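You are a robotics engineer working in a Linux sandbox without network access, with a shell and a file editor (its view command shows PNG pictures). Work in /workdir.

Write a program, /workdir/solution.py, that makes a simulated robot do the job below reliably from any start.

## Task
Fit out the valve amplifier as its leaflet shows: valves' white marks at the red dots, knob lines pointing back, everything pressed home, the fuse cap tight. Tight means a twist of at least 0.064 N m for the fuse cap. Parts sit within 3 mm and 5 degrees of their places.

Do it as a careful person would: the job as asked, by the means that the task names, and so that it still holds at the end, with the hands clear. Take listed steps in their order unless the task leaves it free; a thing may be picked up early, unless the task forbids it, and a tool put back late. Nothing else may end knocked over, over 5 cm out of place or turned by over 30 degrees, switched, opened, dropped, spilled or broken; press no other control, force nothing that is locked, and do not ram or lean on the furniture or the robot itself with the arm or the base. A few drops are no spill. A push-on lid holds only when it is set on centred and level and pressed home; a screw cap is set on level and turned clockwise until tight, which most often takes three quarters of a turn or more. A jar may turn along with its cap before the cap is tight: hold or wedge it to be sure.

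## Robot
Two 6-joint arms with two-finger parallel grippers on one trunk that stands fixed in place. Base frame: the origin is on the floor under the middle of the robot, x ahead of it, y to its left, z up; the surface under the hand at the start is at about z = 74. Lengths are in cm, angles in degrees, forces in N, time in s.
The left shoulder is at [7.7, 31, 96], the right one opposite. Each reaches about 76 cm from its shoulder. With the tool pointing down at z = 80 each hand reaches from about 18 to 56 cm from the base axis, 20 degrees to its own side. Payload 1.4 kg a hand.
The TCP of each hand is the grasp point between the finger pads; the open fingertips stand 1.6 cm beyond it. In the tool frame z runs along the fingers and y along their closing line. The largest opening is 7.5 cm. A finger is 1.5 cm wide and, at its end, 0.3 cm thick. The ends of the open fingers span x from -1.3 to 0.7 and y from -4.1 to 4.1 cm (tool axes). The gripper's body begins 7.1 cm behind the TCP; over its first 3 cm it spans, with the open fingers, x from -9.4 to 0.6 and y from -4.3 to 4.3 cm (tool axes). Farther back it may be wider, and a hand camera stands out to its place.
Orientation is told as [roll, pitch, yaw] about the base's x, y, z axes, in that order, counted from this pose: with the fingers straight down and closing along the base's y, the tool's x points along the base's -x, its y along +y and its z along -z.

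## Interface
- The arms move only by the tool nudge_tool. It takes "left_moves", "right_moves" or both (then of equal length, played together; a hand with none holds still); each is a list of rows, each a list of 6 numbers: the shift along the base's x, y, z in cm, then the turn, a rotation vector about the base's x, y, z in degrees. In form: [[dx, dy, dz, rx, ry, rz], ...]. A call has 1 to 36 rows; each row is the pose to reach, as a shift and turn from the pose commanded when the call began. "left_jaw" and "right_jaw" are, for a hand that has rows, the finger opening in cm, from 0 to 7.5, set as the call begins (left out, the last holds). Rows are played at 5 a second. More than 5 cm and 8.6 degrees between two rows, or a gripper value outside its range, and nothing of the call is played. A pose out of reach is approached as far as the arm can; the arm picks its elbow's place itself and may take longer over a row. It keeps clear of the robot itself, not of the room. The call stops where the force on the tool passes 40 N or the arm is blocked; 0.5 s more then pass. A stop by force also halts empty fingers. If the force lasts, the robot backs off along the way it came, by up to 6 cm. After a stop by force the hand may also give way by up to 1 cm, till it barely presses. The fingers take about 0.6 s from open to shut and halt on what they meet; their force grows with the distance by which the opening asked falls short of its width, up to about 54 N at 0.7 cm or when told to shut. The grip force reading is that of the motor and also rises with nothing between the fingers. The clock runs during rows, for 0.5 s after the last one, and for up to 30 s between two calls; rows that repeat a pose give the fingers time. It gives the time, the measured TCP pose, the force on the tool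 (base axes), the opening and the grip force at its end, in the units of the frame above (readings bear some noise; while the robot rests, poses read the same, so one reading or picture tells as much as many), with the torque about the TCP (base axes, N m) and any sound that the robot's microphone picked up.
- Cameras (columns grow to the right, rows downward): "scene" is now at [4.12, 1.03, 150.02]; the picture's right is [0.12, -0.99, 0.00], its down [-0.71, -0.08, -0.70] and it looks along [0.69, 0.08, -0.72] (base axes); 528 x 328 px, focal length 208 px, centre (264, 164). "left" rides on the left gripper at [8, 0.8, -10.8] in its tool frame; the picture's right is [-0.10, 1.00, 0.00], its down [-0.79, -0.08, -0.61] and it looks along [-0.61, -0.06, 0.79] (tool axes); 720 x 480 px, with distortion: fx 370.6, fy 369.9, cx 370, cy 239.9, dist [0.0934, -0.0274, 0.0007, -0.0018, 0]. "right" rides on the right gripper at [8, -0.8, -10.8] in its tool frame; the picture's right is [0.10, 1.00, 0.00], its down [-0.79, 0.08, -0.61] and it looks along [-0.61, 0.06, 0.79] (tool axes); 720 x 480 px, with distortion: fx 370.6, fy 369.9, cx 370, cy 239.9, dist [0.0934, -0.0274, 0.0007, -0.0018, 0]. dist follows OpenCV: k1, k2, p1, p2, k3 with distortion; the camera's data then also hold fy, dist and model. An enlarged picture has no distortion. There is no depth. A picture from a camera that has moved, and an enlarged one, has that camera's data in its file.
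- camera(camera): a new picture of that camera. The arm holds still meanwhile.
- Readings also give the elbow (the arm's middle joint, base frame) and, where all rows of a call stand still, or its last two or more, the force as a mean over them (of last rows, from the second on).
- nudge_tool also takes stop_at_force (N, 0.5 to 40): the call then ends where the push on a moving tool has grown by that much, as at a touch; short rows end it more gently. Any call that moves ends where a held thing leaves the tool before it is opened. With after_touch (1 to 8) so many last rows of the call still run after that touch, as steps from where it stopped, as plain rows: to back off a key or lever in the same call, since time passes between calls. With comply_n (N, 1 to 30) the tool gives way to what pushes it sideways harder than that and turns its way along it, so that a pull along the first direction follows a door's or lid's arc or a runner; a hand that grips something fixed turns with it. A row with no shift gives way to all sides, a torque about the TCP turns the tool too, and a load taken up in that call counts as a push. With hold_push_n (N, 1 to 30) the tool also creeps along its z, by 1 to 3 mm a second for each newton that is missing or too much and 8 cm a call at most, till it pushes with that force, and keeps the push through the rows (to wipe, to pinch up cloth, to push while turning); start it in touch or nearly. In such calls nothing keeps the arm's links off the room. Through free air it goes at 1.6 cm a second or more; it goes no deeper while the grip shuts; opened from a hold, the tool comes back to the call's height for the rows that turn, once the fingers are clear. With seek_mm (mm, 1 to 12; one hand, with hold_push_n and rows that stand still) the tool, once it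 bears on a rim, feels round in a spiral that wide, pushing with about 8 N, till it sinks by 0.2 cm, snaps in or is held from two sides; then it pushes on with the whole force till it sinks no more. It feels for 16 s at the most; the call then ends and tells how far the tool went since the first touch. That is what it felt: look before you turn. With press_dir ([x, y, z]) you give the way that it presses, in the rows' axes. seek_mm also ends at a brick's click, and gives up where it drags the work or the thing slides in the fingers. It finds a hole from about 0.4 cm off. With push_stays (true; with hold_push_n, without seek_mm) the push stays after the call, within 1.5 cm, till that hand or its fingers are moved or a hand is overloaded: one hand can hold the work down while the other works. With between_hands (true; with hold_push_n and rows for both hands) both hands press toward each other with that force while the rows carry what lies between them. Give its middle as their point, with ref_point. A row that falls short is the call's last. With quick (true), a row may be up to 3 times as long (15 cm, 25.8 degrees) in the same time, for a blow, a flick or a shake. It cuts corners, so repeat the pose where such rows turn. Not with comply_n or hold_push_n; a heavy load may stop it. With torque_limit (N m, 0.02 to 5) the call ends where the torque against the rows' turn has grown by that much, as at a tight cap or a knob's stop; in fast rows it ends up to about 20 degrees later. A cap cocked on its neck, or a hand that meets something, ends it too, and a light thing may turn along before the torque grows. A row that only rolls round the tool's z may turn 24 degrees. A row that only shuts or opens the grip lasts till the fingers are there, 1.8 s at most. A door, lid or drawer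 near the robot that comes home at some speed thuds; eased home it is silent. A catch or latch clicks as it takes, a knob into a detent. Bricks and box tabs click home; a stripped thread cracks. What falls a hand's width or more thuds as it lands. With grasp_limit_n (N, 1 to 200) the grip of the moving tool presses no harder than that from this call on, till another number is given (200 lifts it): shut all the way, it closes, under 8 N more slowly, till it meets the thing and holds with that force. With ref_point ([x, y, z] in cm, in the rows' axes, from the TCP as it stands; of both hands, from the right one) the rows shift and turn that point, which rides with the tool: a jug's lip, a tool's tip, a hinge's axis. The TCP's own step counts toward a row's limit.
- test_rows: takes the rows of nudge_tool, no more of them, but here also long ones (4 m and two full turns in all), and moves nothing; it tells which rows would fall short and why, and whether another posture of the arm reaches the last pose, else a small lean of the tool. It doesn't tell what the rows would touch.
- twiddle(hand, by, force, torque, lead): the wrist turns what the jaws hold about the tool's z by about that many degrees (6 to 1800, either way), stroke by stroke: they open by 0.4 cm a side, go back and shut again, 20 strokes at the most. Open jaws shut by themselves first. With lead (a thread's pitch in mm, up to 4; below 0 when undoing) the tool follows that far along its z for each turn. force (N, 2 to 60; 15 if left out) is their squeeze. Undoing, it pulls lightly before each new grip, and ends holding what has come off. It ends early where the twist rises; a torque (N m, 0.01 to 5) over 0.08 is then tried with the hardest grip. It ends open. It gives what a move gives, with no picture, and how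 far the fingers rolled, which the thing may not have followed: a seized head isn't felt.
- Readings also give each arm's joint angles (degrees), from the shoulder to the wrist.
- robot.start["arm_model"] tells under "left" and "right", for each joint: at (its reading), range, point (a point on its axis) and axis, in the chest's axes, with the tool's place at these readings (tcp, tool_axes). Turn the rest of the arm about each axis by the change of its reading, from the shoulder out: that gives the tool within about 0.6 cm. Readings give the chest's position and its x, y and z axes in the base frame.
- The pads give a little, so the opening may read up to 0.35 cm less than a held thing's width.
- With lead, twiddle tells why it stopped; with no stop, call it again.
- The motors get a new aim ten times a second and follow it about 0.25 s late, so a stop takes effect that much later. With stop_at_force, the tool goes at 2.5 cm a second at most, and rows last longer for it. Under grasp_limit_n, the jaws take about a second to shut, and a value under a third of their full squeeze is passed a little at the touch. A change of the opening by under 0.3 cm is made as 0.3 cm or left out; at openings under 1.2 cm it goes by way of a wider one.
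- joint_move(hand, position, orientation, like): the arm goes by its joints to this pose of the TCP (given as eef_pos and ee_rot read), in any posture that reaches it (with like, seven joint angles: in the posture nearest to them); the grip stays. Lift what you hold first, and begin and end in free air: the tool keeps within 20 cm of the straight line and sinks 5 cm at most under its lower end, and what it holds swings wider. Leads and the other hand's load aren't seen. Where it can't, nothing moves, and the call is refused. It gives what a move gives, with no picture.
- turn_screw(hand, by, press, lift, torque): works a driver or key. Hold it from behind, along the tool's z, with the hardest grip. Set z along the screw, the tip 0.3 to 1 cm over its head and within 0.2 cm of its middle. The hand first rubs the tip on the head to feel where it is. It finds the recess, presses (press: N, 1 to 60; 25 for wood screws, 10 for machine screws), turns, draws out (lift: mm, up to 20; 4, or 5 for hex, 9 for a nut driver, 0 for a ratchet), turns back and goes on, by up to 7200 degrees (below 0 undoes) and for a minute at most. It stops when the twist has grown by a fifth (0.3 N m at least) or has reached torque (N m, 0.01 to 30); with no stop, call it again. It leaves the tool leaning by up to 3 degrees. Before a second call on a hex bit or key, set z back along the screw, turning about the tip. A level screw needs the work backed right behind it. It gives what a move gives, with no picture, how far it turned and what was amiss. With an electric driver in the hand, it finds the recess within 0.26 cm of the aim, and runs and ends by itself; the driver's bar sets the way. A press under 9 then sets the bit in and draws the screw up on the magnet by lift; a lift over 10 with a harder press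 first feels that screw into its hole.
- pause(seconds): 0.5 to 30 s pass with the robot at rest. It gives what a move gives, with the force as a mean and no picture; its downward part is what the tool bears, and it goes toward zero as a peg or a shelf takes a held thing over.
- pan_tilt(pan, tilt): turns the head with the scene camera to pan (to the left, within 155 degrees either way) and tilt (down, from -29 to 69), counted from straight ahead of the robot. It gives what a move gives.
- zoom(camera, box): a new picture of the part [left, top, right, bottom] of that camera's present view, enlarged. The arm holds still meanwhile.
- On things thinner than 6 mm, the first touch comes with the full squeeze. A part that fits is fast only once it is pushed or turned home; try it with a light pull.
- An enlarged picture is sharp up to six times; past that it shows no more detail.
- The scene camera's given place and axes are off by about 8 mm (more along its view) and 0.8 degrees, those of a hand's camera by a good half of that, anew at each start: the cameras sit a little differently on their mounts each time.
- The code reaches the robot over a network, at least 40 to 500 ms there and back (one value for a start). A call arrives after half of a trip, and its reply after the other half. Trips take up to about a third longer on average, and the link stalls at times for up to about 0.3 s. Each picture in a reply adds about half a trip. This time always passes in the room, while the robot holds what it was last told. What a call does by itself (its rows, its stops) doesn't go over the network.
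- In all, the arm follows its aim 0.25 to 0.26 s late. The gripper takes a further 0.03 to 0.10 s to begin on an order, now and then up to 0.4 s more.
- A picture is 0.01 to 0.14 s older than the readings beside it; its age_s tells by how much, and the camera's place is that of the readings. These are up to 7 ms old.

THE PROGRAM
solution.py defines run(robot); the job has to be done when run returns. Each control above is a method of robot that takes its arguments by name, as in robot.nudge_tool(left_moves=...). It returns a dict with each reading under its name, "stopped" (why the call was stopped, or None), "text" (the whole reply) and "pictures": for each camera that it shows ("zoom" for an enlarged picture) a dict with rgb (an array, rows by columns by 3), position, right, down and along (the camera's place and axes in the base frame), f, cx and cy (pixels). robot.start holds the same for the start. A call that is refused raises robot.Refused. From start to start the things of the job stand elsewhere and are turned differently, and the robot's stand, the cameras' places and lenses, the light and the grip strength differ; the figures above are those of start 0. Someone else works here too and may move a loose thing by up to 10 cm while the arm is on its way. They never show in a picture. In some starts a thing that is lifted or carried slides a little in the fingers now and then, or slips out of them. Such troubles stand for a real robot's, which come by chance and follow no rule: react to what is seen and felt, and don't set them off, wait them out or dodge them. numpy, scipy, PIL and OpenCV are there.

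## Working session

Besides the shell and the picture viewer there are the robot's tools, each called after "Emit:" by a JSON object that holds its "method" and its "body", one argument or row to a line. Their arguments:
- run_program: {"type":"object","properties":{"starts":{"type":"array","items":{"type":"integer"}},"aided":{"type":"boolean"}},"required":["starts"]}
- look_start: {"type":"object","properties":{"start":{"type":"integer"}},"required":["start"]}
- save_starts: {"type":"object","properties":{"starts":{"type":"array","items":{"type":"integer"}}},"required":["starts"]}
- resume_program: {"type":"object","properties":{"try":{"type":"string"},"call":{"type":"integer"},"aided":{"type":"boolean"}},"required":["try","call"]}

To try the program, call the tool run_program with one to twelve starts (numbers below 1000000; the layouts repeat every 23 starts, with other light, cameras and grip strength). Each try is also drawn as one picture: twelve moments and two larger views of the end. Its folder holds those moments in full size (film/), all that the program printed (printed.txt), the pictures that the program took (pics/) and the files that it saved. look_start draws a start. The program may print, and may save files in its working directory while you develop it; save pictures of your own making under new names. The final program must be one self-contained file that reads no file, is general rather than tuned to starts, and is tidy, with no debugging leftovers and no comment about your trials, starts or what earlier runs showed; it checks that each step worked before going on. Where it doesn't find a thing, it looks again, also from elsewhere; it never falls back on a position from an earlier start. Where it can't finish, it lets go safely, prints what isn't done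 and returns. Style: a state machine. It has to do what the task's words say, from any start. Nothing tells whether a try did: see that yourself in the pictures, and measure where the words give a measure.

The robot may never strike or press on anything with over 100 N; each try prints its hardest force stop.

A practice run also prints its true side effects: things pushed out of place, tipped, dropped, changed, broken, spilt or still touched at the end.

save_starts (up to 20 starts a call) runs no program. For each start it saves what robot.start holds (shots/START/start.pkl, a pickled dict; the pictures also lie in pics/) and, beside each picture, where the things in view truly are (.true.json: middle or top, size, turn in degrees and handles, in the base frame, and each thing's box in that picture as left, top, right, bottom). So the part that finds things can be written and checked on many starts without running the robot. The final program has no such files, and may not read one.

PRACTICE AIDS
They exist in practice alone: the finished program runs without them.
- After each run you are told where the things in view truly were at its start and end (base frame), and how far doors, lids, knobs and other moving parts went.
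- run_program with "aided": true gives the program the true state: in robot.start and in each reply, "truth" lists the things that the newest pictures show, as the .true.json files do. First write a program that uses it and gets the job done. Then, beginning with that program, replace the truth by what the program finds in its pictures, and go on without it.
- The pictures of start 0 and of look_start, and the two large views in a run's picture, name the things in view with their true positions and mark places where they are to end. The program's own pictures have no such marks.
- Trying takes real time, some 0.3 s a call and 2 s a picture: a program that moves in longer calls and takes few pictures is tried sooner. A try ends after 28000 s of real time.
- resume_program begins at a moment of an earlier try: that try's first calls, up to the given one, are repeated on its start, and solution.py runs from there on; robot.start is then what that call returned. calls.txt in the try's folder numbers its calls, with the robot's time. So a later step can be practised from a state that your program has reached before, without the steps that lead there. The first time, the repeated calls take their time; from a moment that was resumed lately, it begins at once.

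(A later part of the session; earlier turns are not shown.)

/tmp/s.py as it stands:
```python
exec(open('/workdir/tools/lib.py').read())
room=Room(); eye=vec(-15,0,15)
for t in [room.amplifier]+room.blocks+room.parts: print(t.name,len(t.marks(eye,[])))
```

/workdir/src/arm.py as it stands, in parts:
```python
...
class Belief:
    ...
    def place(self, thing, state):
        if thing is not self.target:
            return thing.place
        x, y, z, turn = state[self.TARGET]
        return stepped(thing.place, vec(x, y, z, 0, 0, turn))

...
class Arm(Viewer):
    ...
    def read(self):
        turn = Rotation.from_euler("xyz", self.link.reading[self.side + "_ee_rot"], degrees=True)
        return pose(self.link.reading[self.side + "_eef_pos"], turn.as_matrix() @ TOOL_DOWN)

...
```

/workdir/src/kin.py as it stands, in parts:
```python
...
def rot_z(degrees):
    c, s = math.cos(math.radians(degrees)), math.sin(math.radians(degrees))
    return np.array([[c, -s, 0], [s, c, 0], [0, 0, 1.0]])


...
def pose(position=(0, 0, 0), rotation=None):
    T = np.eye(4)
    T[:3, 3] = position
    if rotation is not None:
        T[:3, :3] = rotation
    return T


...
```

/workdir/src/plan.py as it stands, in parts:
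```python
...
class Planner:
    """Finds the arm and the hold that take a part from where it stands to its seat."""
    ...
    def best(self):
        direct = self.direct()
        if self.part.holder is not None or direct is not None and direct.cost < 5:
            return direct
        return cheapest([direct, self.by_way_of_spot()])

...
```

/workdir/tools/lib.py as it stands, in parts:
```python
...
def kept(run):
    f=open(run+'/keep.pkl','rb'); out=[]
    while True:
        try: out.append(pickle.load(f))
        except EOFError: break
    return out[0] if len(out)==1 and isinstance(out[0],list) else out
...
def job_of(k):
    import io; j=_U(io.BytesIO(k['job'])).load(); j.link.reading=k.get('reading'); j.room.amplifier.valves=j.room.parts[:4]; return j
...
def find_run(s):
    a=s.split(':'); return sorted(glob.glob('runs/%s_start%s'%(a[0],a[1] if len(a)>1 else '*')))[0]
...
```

```bash
cd /workdir && cat src/plan.py src/find.py
```

```text
# ---------------------------------------------------------------- planning

SLACK = 1.4      # cm by which the jaws are opened wider than the part that they go for
SHALLOW = 0.6    # cm by which the fingers reach less far down a part that is only moved aside
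APRON = Box((-30, -20, 0), (-13, 21, 0))    # where parts may be put aside, in front of the amplifier

# How a part is held and where it goes: onto its seat or, with a spot, to that pose on the table.
Plan = collections.namedtuple("Plan", "cost arm lean pick_heading seat_heading spot", defaults=[None])


class Room:
    """What stands on the table, as far as it has been found."""

    def __init__(self):
        self.parts = parts_in_order()
        self.amplifier = Amplifier([part for part in self.parts if isinstance(part, Valve)])
        self.blocks = [Block("valve block", 12.5, 12.5, 2.0, list(itertools.product((-3.6, 3.6), repeat=2))),
                       Block("fuse block", 3.6, 5.0, 1.6, [(0.0, 0.0)])]
        for part in self.parts:
            part.holder = {Valve: self.blocks[0], Fuse: self.blocks[1]}.get(type(part))

    def riders(self, thing):
        """The parts that stand in a block, or that are fitted to the amplifier."""
        return [part for part in self.parts if part.holder is thing]

    def standing(self):
        """The things that stand on the table itself and matter to what is left to do."""
        return self.blocks + self.riders(None)

    def missing(self):
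        return [thing for thing in self.standing() if thing.place is None]

    def forget(self, thing):
        """Have a thing looked for anew; for a part that stands in a block, that block."""
        thing = thing.holder or thing
        thing.likeness = 0.0
        thing.former = thing.former if thing.place is None else thing.place[:3, 3]
        for each in [thing] + self.riders(thing):
            each.place, each.turn_seen = None, False
        if thing in self.blocks:
            thing.clear()

    def furniture(self, without=None):
        """The amplifier's and the blocks' solids."""
        found = [(block.body, block.place) for block in self.blocks if block is not without and block.place is not None]
        if without is not self.amplifier and self.amplifier.place is not None:
            found += [(shape, self.amplifier.place @ at) for shape, at in FITTINGS + CHASSIS]
        return found

    def loose(self, without=None):
        parts = [(part.body, part.place) for part in self.parts if part is not without and part.place is not None]
        return parts + [solid for block in self.blocks for solid in block.stand_ins]

    def solids(self, without=None):
        walls = [(wall, self.amplifier.place) for wall in WALLS if self.amplifier.place is not None]
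        return self.furniture(without) + self.loose(without) + walls

    def has_room_for(self, thing, place):
        """Whether a thing could stand there, clear of the amplifier and the blocks."""
        return all(shape.distance(apply(inverse(at), place[:3, 3] + UP)) > thing.body.high[0] - 0.6
                   for shape, at in self.furniture(without=thing))

    def screens(self, thing, place=None):
        """What may hide a thing, each with the margin by which it does. No other part shares its place."""
        loose = [(shape, at, 0.08) for shape, at in self.loose(thing)
                 if place is None or np.linalg.norm((at - place)[:3, 3]) > 1.0]
        return [(*solid, -0.06) for solid in self.furniture(thing)] + loose + [(ROBOT_PLATE, np.eye(4), 0.3)]

    def seat(self, part):
        return self.amplifier.place @ part.seat

    def place_amplifier(self, place):
        self.amplifier.place = place
        for part in self.riders(self.amplifier):
            part.place = self.seat(part)


def own_clearance(arm, q, skin):
    """Gap between the hand and the robot's own body, by which the robot judges its commands."""
    points = apply(arm.kinematics.frames(q)[2], skin)
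    return min(ROBOT_PLATE.distance(points).min(), SHOULDER.distance(points - arm.kinematics.foot).min()) - 0.2


def clearance(arm, q, skin, solids):
    """Least gap round the hand in a posture; the fingertips may come closer than the rest."""
    points = apply(arm.belief.tool(q), skin)
    allowance = np.interp(skin[:, 2], (0.0, 1.6), (0.0, 0.6))
    gap = min((points[:, 2] - TABLE + 1.5 * allowance).min(), own_clearance(arm, q, skin))
    for shape, place in solids:
        local = apply(inverse(place), points)
        if (np.maximum(local.min(axis=0) - shape.high, shape.low - local.max(axis=0)) < gap).all():
            gap = min(gap, (shape.distance(local) + allowance).min())
    return gap


def strain(arm, q):
    """How awkward a posture is for the arm: 0 when easy, infinite when it cannot be taken."""
    if q is None:
        return math.inf
    limits = arm.kinematics.limits
    spare = min((q - limits[:, 0]).min(), (limits[:, 1] - q).min(), q[2] - arm.kinematics.crank - 22)
    return math.inf if spare < 4 else 12 / spare + (abs(q[4] - 90) / 50) ** 2


def awkwardness(arm, tool, skin, solids, close, clear):
    """Cost of working at a pose, which is left by the shifts close, past things, and clear, in the open."""
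    cost, gap = 0.0, math.inf
    for k, shift in enumerate([0, *close, *clear]):
        q = arm.belief.joints_for(shifted(tool, shift))
        cost = max(cost, strain(arm, q))
        if cost < math.inf and k <= len(close):
            gap = min(gap, clearance(arm, q, skin, solids))
        if cost == math.inf or gap < 0.1:
            return math.inf
    return cost + 3 * max(0.0, 1.3 - gap) ** 2 / gap ** 0.5


def cheapest(plans):
    possible = [plan for plan in plans if plan is not None and plan.cost < math.inf]
    return min(possible, key=lambda plan: plan.cost, default=None)


class Planner:
    """Finds the arm and the hold that take a part from where it stands to its seat."""

    def __init__(self, room, arms, part):
        self.room, self.arms, self.part = room, arms, part
        self.solids, self.wide = room.solids(without=part), Gripper(part.width + SLACK).skin()
        self.snug = Gripper(part.width + 0.7).skin()
        self.seatings = [Plan(self.seating(arm, lean, turn), arm, lean, turn, turn)
                         for arm, lean, turn in itertools.product(arms, part.leans, part.turns)]
        self.seatings.sort(key=lambda plan: plan.cost)

    def best(self):
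        direct = self.direct()
        if self.part.holder is not None or direct is not None and direct.cost < 5:
            return direct
        return cheapest([direct, self.by_way_of_spot()])

    def seating(self, arm, lean, turn):
        """Cost of a hold at the seat. To press, the command has to lead far beyond where the hand stays."""
        part = self.part
        tool = self.room.seat(part) @ part.hold(turn, lean)
        cost = awkwardness(arm, tool, self.snug, self.solids, [2.5 * UP], [(part.gates[0] + 4) * UP])
        if cost < math.inf and part.fastening in ("press", "slide"):
            q = arm.belief.joints_for(tool)
            for force in (15.0, 28.0):
                led = q + arm.wind_up(q, force, inverse(part.hold(turn, lean))[:3, 3])
                cost += 4 * max(0.0, 0.6 - own_clearance(arm, led, self.snug)) + 10 * (not arm.allows(led))
        return cost + (turn / 70) ** 2 + ((lean - 25) / 20) ** 2

    def picking(self, arm, tool):
        back = -tool[:3, 2]
        return awkwardness(arm, tool, self.wide, self.solids, (3 * UP, 3 * back, 7 * back), (8 * UP, 11 * back))

    def direct(self):
        """A round part may be taken from any side; one with a stripe only from the side that its seat asks for."""
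        part, best, tried = self.part, None, set()
        for plan in self.seatings:
            if plan.cost >= (best.cost if best else math.inf):
                break
            if part.badge or (plan.arm, plan.lean) not in tried:
                tried.add((plan.arm, plan.lean))
                for heading in [plan.seat_heading] if part.badge else range(-180, 180, 15):
                    cost = plan.cost + self.picking(plan.arm, part.place @ part.hold(heading, plan.lean))
                    best = cheapest([best, plan._replace(cost=cost, pick_heading=heading)])
        return best

    def by_way_of_spot(self):
        """Take the part by its top however that can be done, and stand it where it can be taken for its seat."""
        part, seating = self.part, cheapest(self.seatings)

        def by_top(arm, lean, heading, place):
            tool = place @ part.hold(heading, lean, SHALLOW)
            cost = awkwardness(arm, tool, self.wide, self.solids, [-k * tool[:3, 2] for k in (2, 4, 7)], ())
            return Plan(cost + (lean / 50) ** 2, arm, lean, heading, heading, place)

        first = cheapest(by_top(arm, lean, heading, part.place) for arm in self.arms
                         for lean in range(-40, 51, 5) for heading in range(-180, 180, 10))
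        if first is None or seating is None:
            return None
        first = cheapest(by_top(first.arm, first.lean + lean, first.pick_heading + turn, part.place)
                         for lean in (-2.5, 0, 2.5) for turn in (-6, -3, 0, 3, 6))
        points = [point for point in apply(self.room.amplifier.place, APRON.grid(4.0, 0.0))
                  if all(shape.distance(apply(inverse(at), point + UP)) > 6 for shape, at in self.solids)]
        plans = []
        for point, yaw in itertools.product(points, range(0, 360, 20)):
            plan = by_top(first.arm, first.lean, first.pick_heading, pose(point, rot_z(yaw)))
            if plan.cost < 3:
                again = self.picking(seating.arm, plan.spot @ part.hold(seating.seat_heading, seating.lean))
                plans.append(plan._replace(cost=first.cost + plan.cost + again + seating.cost))
        return cheapest(plans)


def plan_sweep(room, arm, part, plan):
    """The range of headings through which the hand can turn the part on its seat."""
    solids, skin = room.solids(without=part), Gripper(part.width + 1.0).skin()

    def limit(step):
        heading = plan.seat_heading
        while abs(heading - plan.seat_heading) < 60:
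            q = arm.belief.joints_for(room.seat(part) @ part.hold(heading + step, plan.lean))
            if strain(arm, q) > 3 or clearance(arm, q, skin, solids) < 0.9:
                break
            heading += step
        return heading

    return limit(-5), limit(5)


def plan_view(room, arms, point, distance, turn, lean_wanted, worth=None):
    """An arm and a pose from which its camera sees the point in the free half of its picture.

    If some places of the eye are worth more than others, worth tells by how much."""
    solids, skin, options = room.solids(), Gripper(7.5).skin(), []
    facing = bearing(room.amplifier.place[:3, 0]) + turn
    leans = range(lean_wanted - 40, lean_wanted + 31, 10)
    for arm, heading, lean, farther in itertools.product(arms, range(-180, 180, 15), leans, (0, 5, 10)):
        R = hand_rotation(facing + heading, lean)
        eye = point - (distance + farther) * R @ arm.mount[:3, :3] @ unit(vec(0, -0.3, 1))
        tool = pose(eye - R @ arm.mount[:3, 3], R)
        q = arm.belief.joints_for(tool)
        cost = strain(arm, q) + (heading / 45) ** 2 + ((lean - lean_wanted) / 18) ** 2 + farther / 3
        if cost < math.inf:
            options.append((cost - (worth(eye) if worth else 0), len(options), arm, q, tool, eye))
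    for _, _, arm, q, tool, eye in sorted(options):
        screened = hidden(point[None], eye, [(ROBOT_PLATE, np.eye(4), 1.0)])[0]
        if not screened and clearance(arm, q, skin, solids) > 2.5:
            return arm, tool
    return None, None


def plan_route(arm, goal, skin, solids):
    """Postures that lead the hand to the goal with room to spare: straight there, or up and over."""
    first, last = arm.joints, arm.belief.joints_for(goal)
    if last is None:
        return None
    ends = [(arm.belief.tool(q)[:3, 3], clearance(arm, q, skin, solids)) for q in (first, last)]
    least = min(0.3, ends[0][1] - 0.2, ends[1][1] - 0.2)

    def shortfall(start, end):
        worst = 0.0
        for share in np.linspace(0, 1, 3 + int(np.abs(end - start).max() / 2.5))[1:]:
            q = start + share * (end - start)
            here, gap = arm.belief.tool(q)[:3, 3], clearance(arm, q, skin, solids)
            if gap < least:
                return math.inf
            wanted = min(3.0, *(min(room - 0.15, 1.0) + 0.15 * np.linalg.norm(here - at) for at, room in ends))
            worst = max(worst, wanted - gap)
        return worst

    def exits(q):
        """Ways from a posture up into the open, each with its length."""
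        T, found = arm.belief.tool(q), [(0.0, [q])]
        inward = unit((arm.kinematics.foot - T[:3, 3]) * (1, 1, 0))
        for top, back in itertools.product((89, 95, 101, 107), (0, 6, 13, -7)):
            rise = top - T[2, 3]
            way = [arm.belief.joints_for(shifted(T, UP * rise * share + inward * back * share ** 2))
                   for share in (0.33, 0.67, 1.0)]
            if rise > 0 and all(step is not None and arm.allows(step) for step in way):
                found.append((rise + abs(back), [q] + way))
        return found

    known, best = {}, (math.inf, None)

    def leg(way):
        if id(way) not in known:
            known[id(way)] = max((shortfall(a, b) for a, b in zip(way, way[1:])), default=0.0)
        return known[id(way)]

    options = [(a + b, out, back) for (a, out), (b, back) in itertools.product(exits(first), exits(last))]
    for _, out, back in sorted(options, key=lambda option: option[0]):
        worst = max(leg(out), leg(back))
        if worst < best[0]:
            worst = max(worst, shortfall(out[-1], back[-1]))
        if worst < best[0]:
            best = worst, out[1:] + back[::-1]
        if worst <= 0:
            break
    return best[1]
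# ------------------------------------------------------ finding things from afar

ZONE = Box((-32, -50, 0), (20, 40, 0))    # where things are looked for, round the amplifier


def ramp(values, low, high):
    return np.clip((values - low) / (high - low), 0, 1)


class Finding:
    """Where a fit puts a thing that stands upright at a known height, and how sure that is."""

    def __init__(self, subject, fit, camera, height):
        found, eye = camera @ fit.T @ subject.spin, camera[:3, 3]
        ray = found[:3, 3] - eye
        self.place = pose(eye + ray * (height - eye[2]) / ray[2], rot_z(bearing(found[:3, 0])))
        self.fit, self.turn_seen, self.likeness, self.match = fit, subject.turn_seen, 0.0, 0


class Outlook:
    """A camera's present view, in which things are looked for by their colours and then, enlarged, by their edges."""

    def __init__(self, viewer, view, room):
        self.viewer, self.view, self.room, self.camera = viewer, view, room, viewer.camera
        self.eye, self.back = self.camera[:3, 3], inverse(self.camera)
        table = self.eye * (1, 1, 0) + UP * TABLE + disc(100, 2.0)
        table = table[self.sees(table) & (table[:, 0] > 0)]
        grey = np.median(view.sample(self.pixels(table)) if len(table) > 20 else view.rgb.reshape(-1, 3), axis=0)
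        shade = np.log((cv2.GaussianBlur(view.rgb, (0, 0), 0.8) + 6) / (grey + 6))
        red, blue, light = shade[..., 0] - shade[..., 1], shade[..., 2] - shade[..., 1], shade.max(axis=2)
        warm = ramp(red - blue, 0.25, 0.45) * ramp(-blue - 0.3 * red, -0.05, 0.1)
        yellow = ramp(-blue - 1.5 * red, 0.0, 0.15)
        self.colours = [ramp(red + 0.8 * blue, 0.25, 0.5) * ramp(red, 0.3, 0.5), warm * yellow, warm * (1 - yellow),
                        ramp(blue - red, 0.25, 0.5), ramp(-light, 0.35, 0.65), ramp(light, 0.15, 0.35)]

    def pixels(self, points):
        return self.view.project(apply(self.back, points))

    def shows(self, points):
        return self.view.contains(self.pixels(points)) & (apply(self.back, points)[..., 2] > 5)

    def sees(self, points, without=None):
        """Which points are in the picture with nothing known in front of them."""
        seen = self.shows(points)
        screens = self.room.screens(without) + moved_screens(self.camera, self.viewer.hand(0.15))
        seen[seen] = ~hidden(points[seen], self.eye, screens)
        return seen

    def likeness(self, thing, points, yaw=0.0):
        """How well the picture has the thing's colours if it stands at each of the points."""
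        scores = []
        for swatch in thing.swatches:
            pixels = self.pixels(points[:, None] + swatch.points @ rot_z(yaw).T)
            scores.append(self.view.sample(pixels, self.colours[swatch.colour]) @ swatch.weights)
        return np.mean(scores, axis=0)

    def likeness_in_place(self, thing):
        return self.likeness(thing, thing.place[None, :3, 3], bearing(thing.place[:3, 0]))[0]

    def guesses(self, thing, around, zone):
        """The best few poses in a zone round a pose at which the picture has the thing's colours."""
        points = apply(around, zone.grid(thing.grain, 0.0))
        tell = thing.swatches[0].points[0, 2] * UP
        points, options = points[self.shows(points + tell)], []
        for yaw in bearing(around[:3, 0]) + np.array(thing.yaws if len(points) else []):
            score = self.likeness(thing, points, yaw)
            options.append(np.c_[points, np.full(len(points), yaw), score][score > 0.3])
        options, found = np.concatenate(options or [np.zeros((0, 5))]), []
        options = options[self.sees(options[:, :3] + tell, without=thing)]
        while len(options) and len(found) < 5:
            best = options[options[:, 4].argmax()]
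            found.append(pose(best[:3], rot_z(best[3])))
            options = options[(np.linalg.norm(options[:, :3] - best[:3], axis=1) > 6 * thing.grain)
                              | (np.abs(wrap(2 * (options[:, 3] - best[3]))) > 50)]
        return found

    def close_up(self, thing, places):
        return self.viewer.close_up(np.concatenate([apply(place, thing.body.corners()) for place in places]), 3.0)

    def measure(self, thing, guess, view, doubt):
        subject = Subject(thing, self.back @ guess, self.viewer, self.room)
        fit = subject.fit(view, variances(doubt, doubt, max(0.3 * doubt, self.viewer.doubt), 0.7, 0.7, 6.0))
        finding = Finding(subject, fit, self.camera, guess[2, 3])
        if fit.support > GOOD:
            finding.match = thing.match(view, fit.T @ subject.spin, subject.screens(fit.T))
        if thing.swatches:
            finding.likeness = self.likeness(thing, finding.place[None, :3, 3], bearing(finding.place[:3, 0]))[0]
        return finding

    def find(self, thing, around, zone):
        """The best finding of a thing that stands on the table, or None."""
        findings = []
        for guess in self.guesses(thing, around, zone):
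            finding = self.measure(thing, guess, self.close_up(thing, [guess]), 1.3 * thing.grain)
            if finding.fit.support > 0.6 and finding.likeness > 0.4 and self.room.has_room_for(thing, finding.place):
                findings.append(finding)
                if finding.fit.support > 0.75:
                    break
        return max(findings, key=lambda finding: finding.fit.support + finding.likeness, default=None)

    def fill(self, block):
        """Tell in which holes of the block those of its parts stand that are not yet known, and how they are turned."""
        parts = [part for part in self.room.riders(block) if not part.turn_seen]
        places = {hole: block.place @ pose((*hole, parts[0].stands)) for hole in block.unknown}
        largest = max((part.body for part in parts), key=lambda body: body.top)
        if parts[0].place is None:
            block.stand_ins = [(largest, place) for place in places.values()]
        view = self.close_up(parts[0], places.values())
        for part, hole in itertools.product(parts, places):
            finding = self.measure(part, places[hole], view, 0.12)
            shape = min(1.0, finding.fit.count / 300) * (finding.fit.support - 0.45)
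            block.evidence[part.name, hole] += shape + 0.5 * finding.match
        order = max(itertools.permutations(places, len(parts)),
                    key=lambda order: math.fsum(block.evidence[part.name, hole] for part, hole in zip(parts, order)))
        for part, hole in zip(parts, order):
            part.place = places[hole]
        block.stand_ins = [(largest, places[hole]) for hole in places
                           if hole not in order and max(block.evidence[part.name, hole] for part in parts) > -0.15]
        for part, hole in zip(parts, order):
            finding = self.measure(part, part.place, view, 0.12)
            part.place[:3, :3], part.turn_seen = finding.place[:3, :3], finding.turn_seen
            if part.turn_seen:
                block.unknown.remove(hole)
        if all(part.turn_seen for part in parts):
            block.stand_ins = []

    def look_for(self, things):
        """Note the places of those things that are in view, and of the parts that stand in them."""
        for thing in things:
            finding = self.find(thing, self.room.amplifier.place, ZONE)
            if finding is not None:
                thing.place, thing.turn_seen = finding.place, finding.turn_seen
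                if self.room.riders(thing):
                    self.fill(thing)


class Coverage:
    """How likely each spot of the table is to hold a missing thing."""

    def __init__(self, room):
        cells = ZONE.grid(4.0, 1.0)
        cells = cells[room.amplifier.body.distance(cells) > 1]
        self.cells, self.looks = apply(room.amplifier.place, cells), 0
        self.odds = np.exp(-(np.linalg.norm(cells, axis=1) / 35) ** 2)
        self.odds[ROBOT_PLATE.distance(self.cells * (1, 1, 0) + UP * ROBOT_PLATE.middle[2]) < 0.5] *= 0.05
        for thing in room.missing():
            if thing.former is not None:
                self.odds *= 1 + 9 * (np.linalg.norm((self.cells - thing.former)[:, :2], axis=1) < 12)

    def note(self, outlook, screens=()):
        self.odds[outlook.sees(self.cells) & ~hidden(self.cells, outlook.eye, screens)] *= 0.2
        self.looks += 1

    def next_spot(self):
        nearness = np.exp(-np.square(self.cells[:, None] - self.cells).sum(axis=2) / 10.0 ** 2)
        best = int((self.odds * (nearness @ self.odds)).argmax())
        self.odds *= 1 - 0.5 * nearness[best]
        self.looks += 0.25
        return self.cells[best]
```

```bash
cd /workdir && cat src/parts.py src/see.py; cat tools/lib.py
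```

```text
RED, GOLD, WOOD, BLUE, DARK, BRIGHT = range(6)


class Badge:
    """A white stripe that shows how a round thing is turned: (x, z) points along it, and half its angle."""

    def __init__(self, points, half):
        self.points, self.half = np.insert(np.array(points, float), 1, 0.0, axis=1), int(half)

    def shown(self, eye, solids):
        """How much of the stripe the eye would see, for every tenth degree by which the thing may be turned."""
        points = np.concatenate([self.points @ rot_z(angle).T for angle in range(0, 360, 10)])
        return ndimage.minimum_filter1d(1 - hidden(points, eye, solids).reshape(36, -1).mean(axis=1), 3, mode="wrap")

    def turn(self, view, T, solids):
        """By how many degrees the thing at T has to be turned for its stripe to match the picture, or None."""
        points = np.array([self.points @ rot_z(angle).T for angle in range(360)])
        pixels = view.project(apply(T, points))
        seen = ~hidden(points.reshape(-1, 3), inverse(T)[:3, 3], solids).reshape(360, -1) & view.contains(pixels)
        colours = np.log(view.sample(pixels) + 8)
        shade = seen * (2 * colours.min(axis=-1) - colours.max(axis=-1))

        def mean(offset, reach):
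            sums = np.array([shade.sum(axis=1), seen.sum(axis=1)], float)
            total, count = np.roll(ndimage.uniform_filter1d(sums, 2 * reach + 1, mode="wrap"), -offset, axis=1)
            return np.where(count > 0.3 * len(self.points), total / np.maximum(count, 0.01), np.nan)

        contrast = np.nan_to_num(mean(0, self.half - 1) - np.maximum(mean(self.half + 5, 3), mean(-self.half - 5, 3)))
        across, along = np.gradient(pixels.mean(axis=1), axis=0), pixels[:, -1] - pixels[:, 0]
        area = np.abs(across[:, 0] * along[:, 1] - across[:, 1] * along[:, 0])
        contrast[area < 0.28 * area.max()] = 0.0
        best = int(contrast.argmax())
        rival = contrast[np.abs(wrap(np.arange(360) - best)) > 2 * self.half].max()
        return float(wrap(best)) if contrast[best] > max(0.35, 1.5 * rival) else None


class Swatch:
    """Points of a thing that have one colour, and points round them that have not."""

    def __init__(self, colour, inside, outside):
        self.colour, self.points = colour, np.r_[inside, outside]
        self.weights = np.r_[np.full(len(inside), 1 / len(inside)), np.full(len(outside), -1 / len(outside))]


def circle(radius, height, count=12):
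    angle = np.linspace(0, 2 * np.pi, count, endpoint=False)
    return np.c_[radius * np.cos(angle), radius * np.sin(angle), np.full(count, height)]


def lattice(xs, ys, height):
    return np.array([(x, y, height) for x in xs for y in ys], float)


class Thing:
    """Something that can be fitted to a picture, by the circles and outlines of its round body."""
    angular = False      # whether its outline changes as it turns
    badge = None         # the stripe that shows the turn of a round thing, where that matters
    turn_seen = False    # whether this stripe has been seen
    rings = ()           # sharp circular edges, as (radius, height)
    flanks = ()          # sharp outlines, as pairs of (radius, height)
    spacing = 0.12       # distance between marks along an edge
    enough = 35          # marks that have to be in view for it to be measured
    swatches = ()        # its colours, by which it is told from afar
    grain = 0.3          # step of a search for these colours
    yaws = (0,)          # turns that this search tries
    stands = 0.0         # height of its frame over the table where it is laid out
    holder = None        # the block in which it stands, or the amplifier once it is fitted
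    place = None         # its pose in the base frame, once it is found
    former = None        # the point at which it stood before it went missing
    likeness = 0.0       # how well the head last saw its colours at its place

    def details(self, eye):
        return Marks()

    def match(self, view, T, screens):
        """1 if the picture shows that this thing and not one of a like shape is at T, -1 if another, 0 if unsure."""
        return 1

    def marks(self, eye, screens):
        """The marks that can be seen from the eye (own frame) past the screens."""
        marks = self.details(eye)
        for ring in self.rings:
            marks += ring_marks(*ring, self.spacing)
        for flank in self.flanks:
            marks += flank_marks(*flank, eye, self.spacing)
        return marks[~hidden(marks.points, eye, [(self.opaque, np.eye(4), -0.04)] + screens)]


class Amplifier(Thing):
    name, angular, grain, yaws = "amplifier", True, 1.2, range(-90, 91, 10)
    body = Box((-8.7, -13.2, 0), (8.7, 13.2, PLATE))
    swatches = (Swatch(BRIGHT, lattice((-7, -4, -1, 2), range(-10, 11, 4), PLATE),
                       np.r_[lattice((-10.5, 6.5), range(-10, 11, 4), PLATE), lattice((-6, -2, 2), (-14, 14), PLATE)]),
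                Swatch(DARK, lattice((-8.5,), range(-10, 11, 2), PLATE / 2),
                       lattice((-6.5, -11.5), range(-10, 11, 4), 2.5)))

    def __init__(self, valves):
        self.valves = valves

    def marks(self, eye, screens):
        """Its own marks, and the collars of the valves that hide so many of these once they are fitted."""
        marks = amplifier_marks(eye, screens)
        for valve in self.valves:
            if valve.holder is self:
                collar = valve.collar_marks(eye - valve.seat[:3, 3]).moved(valve.seat)
                solids = [(shape, at, -0.09 if shape is valve.body else margin) for shape, at, margin in screens]
                marks += collar[~hidden(collar.points, eye, solids)]
        return marks


class Block(Thing):
    """A wooden block in which parts stand."""
    angular = True

    def __init__(self, name, depth, width, height, holes):
        self.name, self.holes = name, holes
        self.clear()
        self.body = self.opaque = Box((-depth / 2, -width / 2, 0), (depth / 2, width / 2, height))
        self.grain, self.yaws = depth / 16 + 0.1, range(-45, 45, 10) if depth == width else range(-90, 90, 15)
        shares = np.linspace(-0.5, 0.5, 5)
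        rim = np.r_[lattice(shares, (-0.5, 0.5), 0), lattice((-0.5, 0.5), shares[1:-1], 0)]
        self.swatches = (Swatch(WOOD, rim * (depth - 1.4, width - 1.4, 0) + UP * height,
                                rim * (depth + 3, width + 3, 0) + UP * height / 2),)

    def clear(self):
        """Forget what stands in which hole."""
        self.unknown = list(self.holes)          # holes whose parts have not shown their stripes yet
        self.evidence = collections.Counter()    # how much speaks for each pair of part and hole
        self.stand_ins = []                      # solids for those of these holes that may hold an unknown part

    def details(self, eye):
        (x, y, z), marks = self.body.high, Marks()
        corners = [(x, y), (-x, y), (-x, -y), (x, -y)]
        for first, second in zip(corners, corners[1:] + corners[:1]):
            for start, end in (((*first, 0), (*second, 0)), ((*first, z), (*second, z)), ((*first, 0), (*first, z))):
                marks += line_marks(start, end, x / 10)
        return marks


class Part(Thing):
    """A loose part. Its frame lies in the middle of its underside, x toward the amplifier's back when fitted."""
    hangs = 0.0          # how far it reaches below its frame
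    draw = 0.0           # how far it sticks in the block that holds it
    pad = (-0.3, 0.0, 0.8)
    squeeze = 40.0
    leeway = 0.08        # how far off it may be aimed at its opening
    probes = (0.5, 1.2)  # how far beyond that opening the hand is sent to try it
    shove = 0.0          # force that it takes to get it into that opening
    askew = 180.0        # turn on its seat beyond which it is set on anew
    fastening = "press"  # the state that makes it fast
    faint = False        # whether it is better found by its block than by itself
    leans = range(10, 56, 5)
    turns = range(-90, 91, 10)

    def __init__(self, name, profile, seat, gates, grip_height):
        self.name, self.seat = name, pose(seat)
        self.body = self.opaque = Lathe(profile)
        self.gates, self.grip_height = gates, grip_height
        self.width = 2 * float(self.body.radius_at(grip_height))
        self.shoulder = self.body.z[self.body.r >= self.width / 2].max()    # the highest point that is as wide as this
        self.standoff = self.body.top - grip_height + 3.5

    @property
    def guide(self):
        """The thing that the hand steers by on its way to the part."""
        return self.holder if self.faint and self.holder is not None else self

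    def hold(self, heading, lean, back=0.0):
        """The tool's pose in the part's frame, drawn back along the fingers by so much."""
        R = hand_rotation(heading, lean)
        return pose(vec(0, 0, self.grip_height) - R @ (self.pad + back * UP), R)

    def skin(self):
        """Points round the part, with room below it for a slide in the fingers."""
        heights = np.linspace(-self.hangs - 1.0, self.body.top, 5)
        return np.concatenate([circle(self.body.radius, z, 8) for z in heights])


class Valve(Part):
    stands, hangs, draw, pad, enough = 2.0, 1.4, 1.4, (0.0, 0.0, 0.0), 100
    turns, probes, shove = range(-50, 51, 10), (0.5,), 14.0
    badge = Badge([(-1.48, z) for z in np.linspace(0.4, 1.7, 6)], 8.2)

    def __init__(self, name, colour, height, collar, disc, bulbous):
        self.glass, self.collar, self.colour = [(1.4, 2.3), (1.4, height - 1.35)], collar, colour
        if bulbous:
            self.glass = [(1.35, 2.3), (1.74, 0.425 * height), (1.9, 0.617 * height), (1.36, 0.797 * height),
                          (1.36, height - 1.22)]
        profile = [(1.46, 0), (1.46, collar), *self.glass, (1.1, height - 0.45), (0.5, height)]
        super().__init__(name, profile, (0, SOCKET_Y[name], SOCKET_TOP), (1.45,), 0.59 * height if bulbous else 5.0)
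        self.opaque = Lathe([(1.46, 0), (1.46, collar), (0.5, collar), (0.5, 3.0), (0.85, 3.0), (0.85, disc),
                             (1.15, disc), (1.15, height - 0.75), (0.5, height - 0.15)])
        self.rings = ((1.46, 0.0), (1.46, collar), (1.362, collar), (1.16, disc))
        self.flanks = (((1.46, 0.05), (1.46, 2.05)), *zip(self.glass, self.glass[1:]))

    def match(self, view, T, screens):
        """Valves are told apart by the colour of their collars."""
        eye, points = inverse(T)[:3, 3], np.concatenate([circle(1.46, z, 36) for z in (0.6, 1.0, 1.4)])
        points = points[(unit(eye - points) * unit(points * (1, 1, 0))).sum(axis=1) > 0.2]
        pixels = view.project(apply(T, points[~hidden(points, eye, screens)]))
        pixels = pixels[view.contains(pixels)]
        if len(pixels) < 18:
            return 0
        red, green, blue = np.log(np.median(view.sample(pixels), axis=0) + 6)
        shown = {RED: red > green + 0.65, BLUE: blue > green + 0.15, DARK: blue < green < red < green + 0.5}
        return 1 if shown[self.colour] else -int(any(shown.values()))

    def collar_marks(self, eye):
        marks = flank_marks((1.45, 0.1), (1.45, 2.0), eye, self.spacing)
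        for y, z in ((-0.21, 0.01), (0.21, self.collar + 0.04)):
            marks += ring_marks(1.41, z, self.spacing) + line_marks((-1.474, y, 0.25), (-1.474, y, 1.85), self.spacing)
        return marks

    def details(self, eye):
        marks = dome_marks(*self.glass[-1], self.body.top, eye)
        for side in (-1, 1):
            marks += line_marks((-1.474, side * 0.21, 0.25), (-1.474, side * 0.21, 1.85), 0.08)
            pin = vec(-0.6, side * 0.595, 0)
            marks += flank_marks((0.184, -1.27), (0.184, 0), eye - pin, 0.1).moved(pose(pin))
        for z in (0.18, self.collar - 0.18):
            marks += line_marks((-1.474, -0.15, z), (-1.474, 0.15, z), 0.08)
        return marks


class Shield(Part):
    pad, spacing, enough, fastening = (0.0, 0.0, 0.0), 0.2, 50, "slide"
    rings = ((2.05, 0.0), (2.0, 9.6), (0.78, 9.6))
    flanks = (((2.05, 0.1), (2.05, 9.4)),)
    swatches = (Swatch(DARK, circle(0.3, 9.6, 4), circle(1.4, 9.6)),)

    def __init__(self):
        super().__init__("shield", [(2.05, 0), (2.05, 9.6)], (0, SOCKET_Y["driver"], PLATE), (9.1, 1.7), 7.6)


class Fuse(Part):
    stands, draw, squeeze, spacing, fastening, faint = 0.4, 1.2, 25.0, 0.05, "lower", True
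    rings = ((0.3175, 0.055), (0.263, 0.61), (0.3175, 2.645), (0.263, 3.2))
    flanks = (((0.3175, 0.08), (0.3175, 0.52)), ((0.292, 0.7), (0.292, 2.5)), ((0.3175, 2.68), (0.3175, 3.12)))

    def __init__(self):
        super().__init__("fuse", [(0.3175, 0), (0.3175, 3.2)], (FRONT_ROW, HOLDER_Y, PLATE), (2.13,), 2.75)
        self.opaque = Lathe([(0.26, 0), (0.3175, 0.055), (0.3175, 0.55), (0.26, 0.61), (0, 0.61), (0, 2.59),
                             (0.26, 2.59), (0.3175, 2.645), (0.3175, 3.145), (0.26, 3.2)])


class Cap(Part):
    fastening, leans, enough = "set_on", (35, 40), 27
    rings = ((0.98, 0.0), (0.91, 2.2))
    flanks = (((0.99, 0.05), (0.99, 2.05)),)
    swatches = (Swatch(DARK, circle(0.65, 1.1, 8), circle(2.4, 1.1)),)

    def __init__(self):
        super().__init__("fuse cap", [(1.0, 0), (1.0, 2.2)], (FRONT_ROW, HOLDER_Y, PLATE + 1.3), (0.83,), 1.55)


class Knob(Part):
    spacing, enough, squeeze, askew = 0.07, 55, 50.0, 4.3

    def __init__(self, name, radius, colour):
        skirt, self.face = 1.1 * radius, 0.9 * radius
        profile = [(skirt, 0), (skirt, 0.2), (radius, 0.35), (radius, 1.76), (self.face, 1.9)]
        super().__init__(name, profile, (FRONT_ROW, DIALS[name][0], PLATE + 0.3), (1.3,), 1.4)
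        self.swatches = (Swatch(colour, circle(0.65 * radius, 1.0, 8), circle(radius + 1.4, 1.0)),)
        self.badge = Badge([(x * self.face, 1.92) for x in np.linspace(0.45, 0.9, 6)], 7.0 / self.face)
        self.rings, self.flanks = ((skirt, 0.0), (self.face, 1.9)), (((radius - 0.02, 0.5), (radius - 0.02, 1.7)),)

    def details(self, eye):
        sides = (line_marks((0.2, y, 1.926), (self.face - 0.05, y, 1.926), 0.05) for y in (-0.085, 0.085))
        return sum(sides, Marks())


def parts_in_order():
    return [Valve("rectifier", RED, 8.7, 2.087, 7.15, True), Valve("output R", DARK, 9.3, 2.11, 7.5, True),
            Valve("output L", DARK, 9.3, 2.11, 7.5, True), Valve("driver", BLUE, 7.4, 2.16, 6.61, False),
            Shield(), Fuse(), Cap(), Knob("small knob", 1.05, RED), Knob("large knob", 1.45, GOLD)]


# The robot's own base plate, in the base frame, and an arm's first two joints, round its foot.
ROBOT_PLATE = Box((-8.2, -43.2, 79.8), (16.2, 43.2, 86.2))
SHOULDER = Lathe([(4.3, -10.0), (4.3, -5.0), (6.2, -3.0), (6.2, 7.0)])
# What the hands keep out of, in the amplifier's frame: the bench's side wall, and its back with the leaflets.
WALLS = (Box((-90, -70, -10), (40, -59, 80)), Box((25, -70, 0), (40, 70, 30)))
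# ------------------------------------------------------ measuring from near by

GOOD = 0.5    # share of its marks that a model has to meet


def calibrate_mount(arm, view):
    """Find where the hand camera truly sits from the open fingers in its picture."""
    T, marks = inverse(arm.mount), finger_marks(arm.opening)
    depths = [shifted(T, (0, 0, d)) for d in np.arange(-1.6, 1.7, 0.2)]
    starts = search(view, marks, T, disc(1.6, 0.08, arm.mount[:3, 0], arm.mount[:3, 1]), depths, 0.08, 3)
    spread = variances(1, 1, 1, 0.4, 0.4, 0.4)
    best = max((refine(view, lambda _: marks, start, start, spread, (0.2, 0.12, 0.08, 0.05, 0.05)) for start in starts),
               key=lambda fit: fit.support)
    if best.support > 0.75:
        arm.mount = inverse(best.T)
    return best.support > 0.75


def moved_screens(T, screens):
    return [(shape, T @ at, margin) for shape, at, margin in screens]


class Subject:
    """A thing in a camera's view, with all that may hide it. Its poses are given in the camera's frame.

    A round thing may prove to be turned about its axis; that spin is kept apart from the fitted pose."""

    def __init__(self, thing, expected, viewer, room):
        self.thing, self.expected, self.spin, self.turn_seen = thing, expected, np.eye(4), False
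        place = viewer.camera @ expected
        self.fixed = moved_screens(inverse(place), room.screens(thing, place))
        self.hand = viewer.hand(0.07 if thing in room.parts else 0.15)

    def screens(self, T):
        return moved_screens(inverse(self.spin), self.fixed + moved_screens(inverse(T), self.hand))

    def marks(self, T):
        return self.thing.marks(inverse(T @ self.spin)[:3, 3], self.screens(T)).moved(self.spin)

    def fit(self, view, spread):
        """Fit from the expected pose; where that is poor, search as far round it as it is in doubt."""
        expected, doubt = self.expected, math.sqrt(np.linalg.eigvalsh(spread[:3, :3])[-1])
        fits = [refine(view, self.marks, expected, expected, spread, (0.3, 0.2, 0.12, 0.07, 0.05))]
        if fits[0].support < 0.75:
            grain = float(np.clip(doubt / 3, 0.06, 0.2))
            heights = math.sqrt(spread[2, 2]) * (np.linspace(-1.5, 1.5, 5) if doubt > 0.4 else vec(-1.5, 0, 1.5))
            turns = math.sqrt(spread[5, 5]) * np.linspace(-2, 2, 7) if self.thing.angular else (0,)
            variants = [expected @ pose((0, 0, z), rot_z(turn)) for turn in turns for z in heights]
            reaches = [reach for reach in (0.5, 0.4, 0.3, 0.2, 0.12, 0.07, 0.05) if reach <= 2.5 * grain + 0.06]
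            shifts = disc(min(3 * doubt + 0.4, 4.5), grain)
            for start in search(view, self.marks(expected), expected, shifts, variants, grain, 3):
                fits.append(refine(view, self.marks, start, expected, spread, reaches))
        return self.spun(view, max(fits, key=lambda fit: fit.merit), spread)

    def spun(self, view, fit, spread):
        """The fit once more, if the thing's stripe lies elsewhere than the fit has it."""
        if self.thing.badge is None or fit.support < GOOD:
            return fit
        turn = self.thing.badge.turn(view, fit.T, [(self.thing.opaque, np.eye(4), -0.04)] + self.screens(fit.T))
        self.turn_seen = turn is not None and self.thing.match(view, fit.T, self.screens(fit.T)) > 0
        if turn is None or abs(turn) < 3:
            return fit
        drift = own_step(fit.T, self.expected)[5]
        self.spin = pose(rotation=rot_z(turn + drift))
        return refine(view, self.marks, fit.T @ pose(rotation=rot_z(-drift)), self.expected, spread, (0.07, 0.05))


def in_sight(viewer, thing, room):
    """Whether the camera should see enough of a standing thing from where it is."""
    T = inverse(viewer.camera) @ thing.place
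    return len(visible_marks(viewer.lens, T, Subject(thing, T, viewer, room).marks(T))) >= thing.enough


def sight(arm, view, thing, room):
    """Find a standing thing in the hand camera's picture; correct the belief about hand and thing by it."""
    expected, slopes = arm.belief.expect(arm.joints, arm.mount, thing)
    spread = slopes @ arm.belief.covariance @ slopes.T
    if thing is room.amplifier:
        spread += variances(0.02, 0.02, 0.02, 0.05, 0.05, 0.05)
    else:
        ray = np.r_[0.008 * inverse(expected)[:3, 3], 0, 0, 0]
        spread += variances(0.03, 0.03, 0.03, 1.5, 1.5, 1.0) + np.outer(ray, ray)
    subject = Subject(thing, expected, arm, room)
    fit = subject.fit(view, spread)
    if fit.support > GOOD:
        arm.belief.learn(slopes, spread, own_step(fit.T, expected), fit.covariance)
        thing.place, thing.turn_seen = thing.place @ subject.spin, thing.turn_seen or subject.turn_seen
    return fit


def sight_seated(arm, view, part, room):
    """Find a part on its seat: the fit, and its shift and turn from there."""
    expected = inverse(arm.camera) @ room.seat(part)
    subject = Subject(part, expected, arm, room)
    fit = subject.fit(view, variances(0.05, 0.05, 0.3, 0.5, 0.5, 4.0))
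    return fit, own_step(fit.T @ subject.spin, expected)


def spread_in_hand(held, pivot, sigmas):
    """Covariance, in a held part's axes, of shifts and of turns about a pivot given in the tool's axes."""
    R, slopes = held[:3, :3], np.eye(6)
    slopes[:3, 3:] = np.radians(np.cross(np.eye(3), held[:3, 3] - pivot)).T
    slopes = np.vstack([R.T @ slopes[:3], R.T @ slopes[3:]]) * sigmas
    return slopes @ slopes.T


def sight_bent(arm, view, room, force):
    """Find the amplifier while a push bends the arm, which teaches nothing about the arm at rest."""
    expected = inverse(arm.camera) @ room.amplifier.place
    spread = spread_in_hand(arm.mount @ expected, np.zeros(3), (1 + force / 5) * vec(0.12, 0.12, 0.12, 0.4, 0.4, 0.4))
    return Subject(room.amplifier, expected, arm, room).fit(view, spread)


def held_spread(held, part):
    return spread_in_hand(held, vec(*part.pad), vec(0.25, 0.08, 0.25, 1.5, 2.5, 1.5))


def sight_slid(arm, view, part, room):
    """Look for the held part wherever it may have slid or swung to between the fingers, or on its seat."""
    expected, gripped = inverse(arm.mount) @ arm.held, apply(inverse(arm.held), part.pad)[2]
    subject, across = Subject(part, expected, arm, room), inverse(arm.held)[:3, 1]
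    ahead = unit(np.cross(across, UP))
    turns = [pose(rotation=rot(roll * ahead + swing * across))
             for roll in range(-12, 13, 2) for swing in range(-24, 25, 6)]

    def fitted(start):
        return refine(view, subject.marks, start, start, held_spread(arm.mount @ start, part), (0.2, 0.12, 0.07, 0.05))

    fits, seated = [fitted(expected)], inverse(arm.camera) @ room.seat(part)
    x, y, z = own_step(expected, seated)[:3]
    if fits[0].support < 0.8 and z < 0 and math.hypot(x, y) < 3:
        fits.append(Subject(part, seated, arm, room).fit(view, variances(0.15, 0.15, 0.4, 2.0, 2.0, 1.0)))
    for slide in np.arange(-3.0, 1.3, 0.6):
        if fits[0].support < 0.8 and 0.5 < gripped - slide < part.body.top + 1.2:
            slid, pivot = expected @ pose((0, 0, slide)), pose((0, 0, min(gripped - slide, part.shoulder)))
            variants = [slid @ pivot @ turn @ inverse(pivot) for turn in turns]
            fits += map(fitted, search(view, subject.marks(slid), slid, disc(0.45, 0.1, UP, ahead), variants, 0.1, 2))
    fit = max(fits, key=lambda fit: fit.support * min(1.0, fit.count / 50) + 0.08 * (fit is fits[0]))
    if fit is not fits[0] and fit.support > 0.65:
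        arm.held = arm.mount @ fit.T
    return fit


def sight_held(arm, view, part, room):
    """Measure how the part sits between the fingers."""
    expected, spread = inverse(arm.mount) @ arm.held, held_spread(arm.held, part)
    subject = Subject(part, expected, arm, room)
    fit = subject.fit(view, spread)
    if fit.support > GOOD:
        finer = refine(view, subject.marks, fit.T, expected, spread, (0.04, 0.025, 0.025))
        arm.held = arm.mount @ finer.T @ subject.spin
    return fit
import sys,json,glob,pickle,os,time
from scipy import optimize
os.chdir('/workdir')
for f in ('kin','vision','model','parts','arm','plan','see','find','job'): exec(compile(open('src/%s.py'%f).read(),'src/%s.py'%f,'exec'))
exec(open('exp/aid.py').read())
np.set_printoptions(precision=2,suppress=True,linewidth=200)
class FakeRobot:
    def __init__(s,n): s.start=pickle.load(open('shots/%d/start.pkl'%n,'rb'))
def all_truth(n):
    out={}
    for m in (n,n+23):
        for f in glob.glob('shots/%d/pics/*.true.json'%m):
            d=json.load(open(f))
            for t in (d if isinstance(d,list) else d.get('things',d)): out[(t['name'],tuple(t['centre']))]=t
    return list(out.values())
def load(f):
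    f=f.replace('.png','')
    d=json.load(open(f+'.json')); d['rgb']=cv2.imread(f+'.png')[...,::-1].copy()
    return d
def show(name,im): cv2.imwrite('/workdir/view/'+name+'.png',np.ascontiguousarray(im[...,::-1]) if im.ndim==3 else im)
s_=open('tools/shape.py').read(); exec(s_[s_.index('def draw'):])
def kept(run):
    f=open(run+'/keep.pkl','rb'); out=[]
    while True:
        try: out.append(pickle.load(f))
        except EOFError: break
    return out[0] if len(out)==1 and isinstance(out[0],list) else out
class _U(pickle.Unpickler):
    def persistent_load(s,n): return globals()[n]
def job_of(k):
    import io; j=_U(io.BytesIO(k['job'])).load(); j.link.reading=k.get('reading'); j.room.amplifier.valves=j.room.parts[:4]; return j
def views_of(run,k):
    f=pic_files(run); return [View(load(f[n])) for n in k['ns']]
def view_of(run,k):
    return View(load(pic_files(run)[k['n']]))
OFF={'021':113}
def pic_files(run):
    calls=[int(l.split()[0])-OFF.get(run[5:8],0) for l in open(run+'/calls.txt') if l.split()[3] in ('camera','zoom')]
    fs=[f for f in sorted(glob.glob(run+'/pics/*.png'),key=lambda f:int(f.split('/')[-1].split('_')[0])) if '/000_' not in f]
    return dict(zip(calls[::-1],fs[::-1]))
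def run_truth(run):
    out={}
    for k in kept(run):
        for t in k.get('truth') or []: out[(t['name'],tuple(t['centre']))]=t
    return list(out.values())
def find_run(s):
    a=s.split(':'); return sorted(glob.glob('runs/%s_start%s'%(a[0],a[1] if len(a)>1 else '*')))[0]
def fresh(j):
    for p,f in zip(j.room.parts,parts_in_order()):
        k={a:getattr(p,a) for a in ('place','fitted')}; p.__dict__.clear(); p.__dict__.update(f.__dict__); p.__dict__.update(k)
    return j
```

```bash
cd /workdir && cat > tools/under.py <<'E'
exec(open('/workdir/tools/lib.py').read())
run=find_run('051:133'); K=kept(run)
k=[k for k in K if k['kind']=='state' and k['name']=='approach' and k['part']=='large knob'][0]
rd=[x for x in K if x.get('reading')][-1]['reading']
j=job_of(k); j.link.reading=rd
part=j.part; print(part.place[:3,3], [a.kinematics.foot for a in j.arms], j.arms[0].belief.state[10:13])
for x,y in [(11.9,39.7),(10.2,40.6),(10,42),(10,44),(12,46),(14,40),(16,38),(18,36),(14,30),(17,25),(17,10),(14,10),(20,0)]:
    part.place=pose((x,y,74),rot_z(100)); t=time.time()
    p=Planner(j.room,j.arms,part).best()
    print(x,y,p and (p.arm.side,p.lean,p.pick_heading,round(p.cost,1)),'%.0fs'%(time.time()-t))
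E
python3 tools/under.py
```

```text
[21.45 37.33 74.  ] [array([ 6.  , 30.  , 95.99]), array([  6.  , -30.  ,  95.99])] [ 1.   -1.03 -0.12]
11.9 39.7 None 2s
10.2 40.6 None 2s
10 42 ('left', -37.5, -13, np.float64(7.3)) 4s
10 44 ('left', -17.5, -13, np.float64(3.7)) 5s
12 46 ('left', -10, -14, np.float64(3.3)) 6s
14 40 None 2s
16 38 None 2s
18 36 None 2s
14 30 None 2s
17 25 ('left', -37.5, -103, np.float64(7.1)) 4s
17 10 ('right', -20, -100, np.float64(4.4)) 4s
14 10 None 3s
20 0 ('right', -5, -120, np.float64(3.2)) 5s
```

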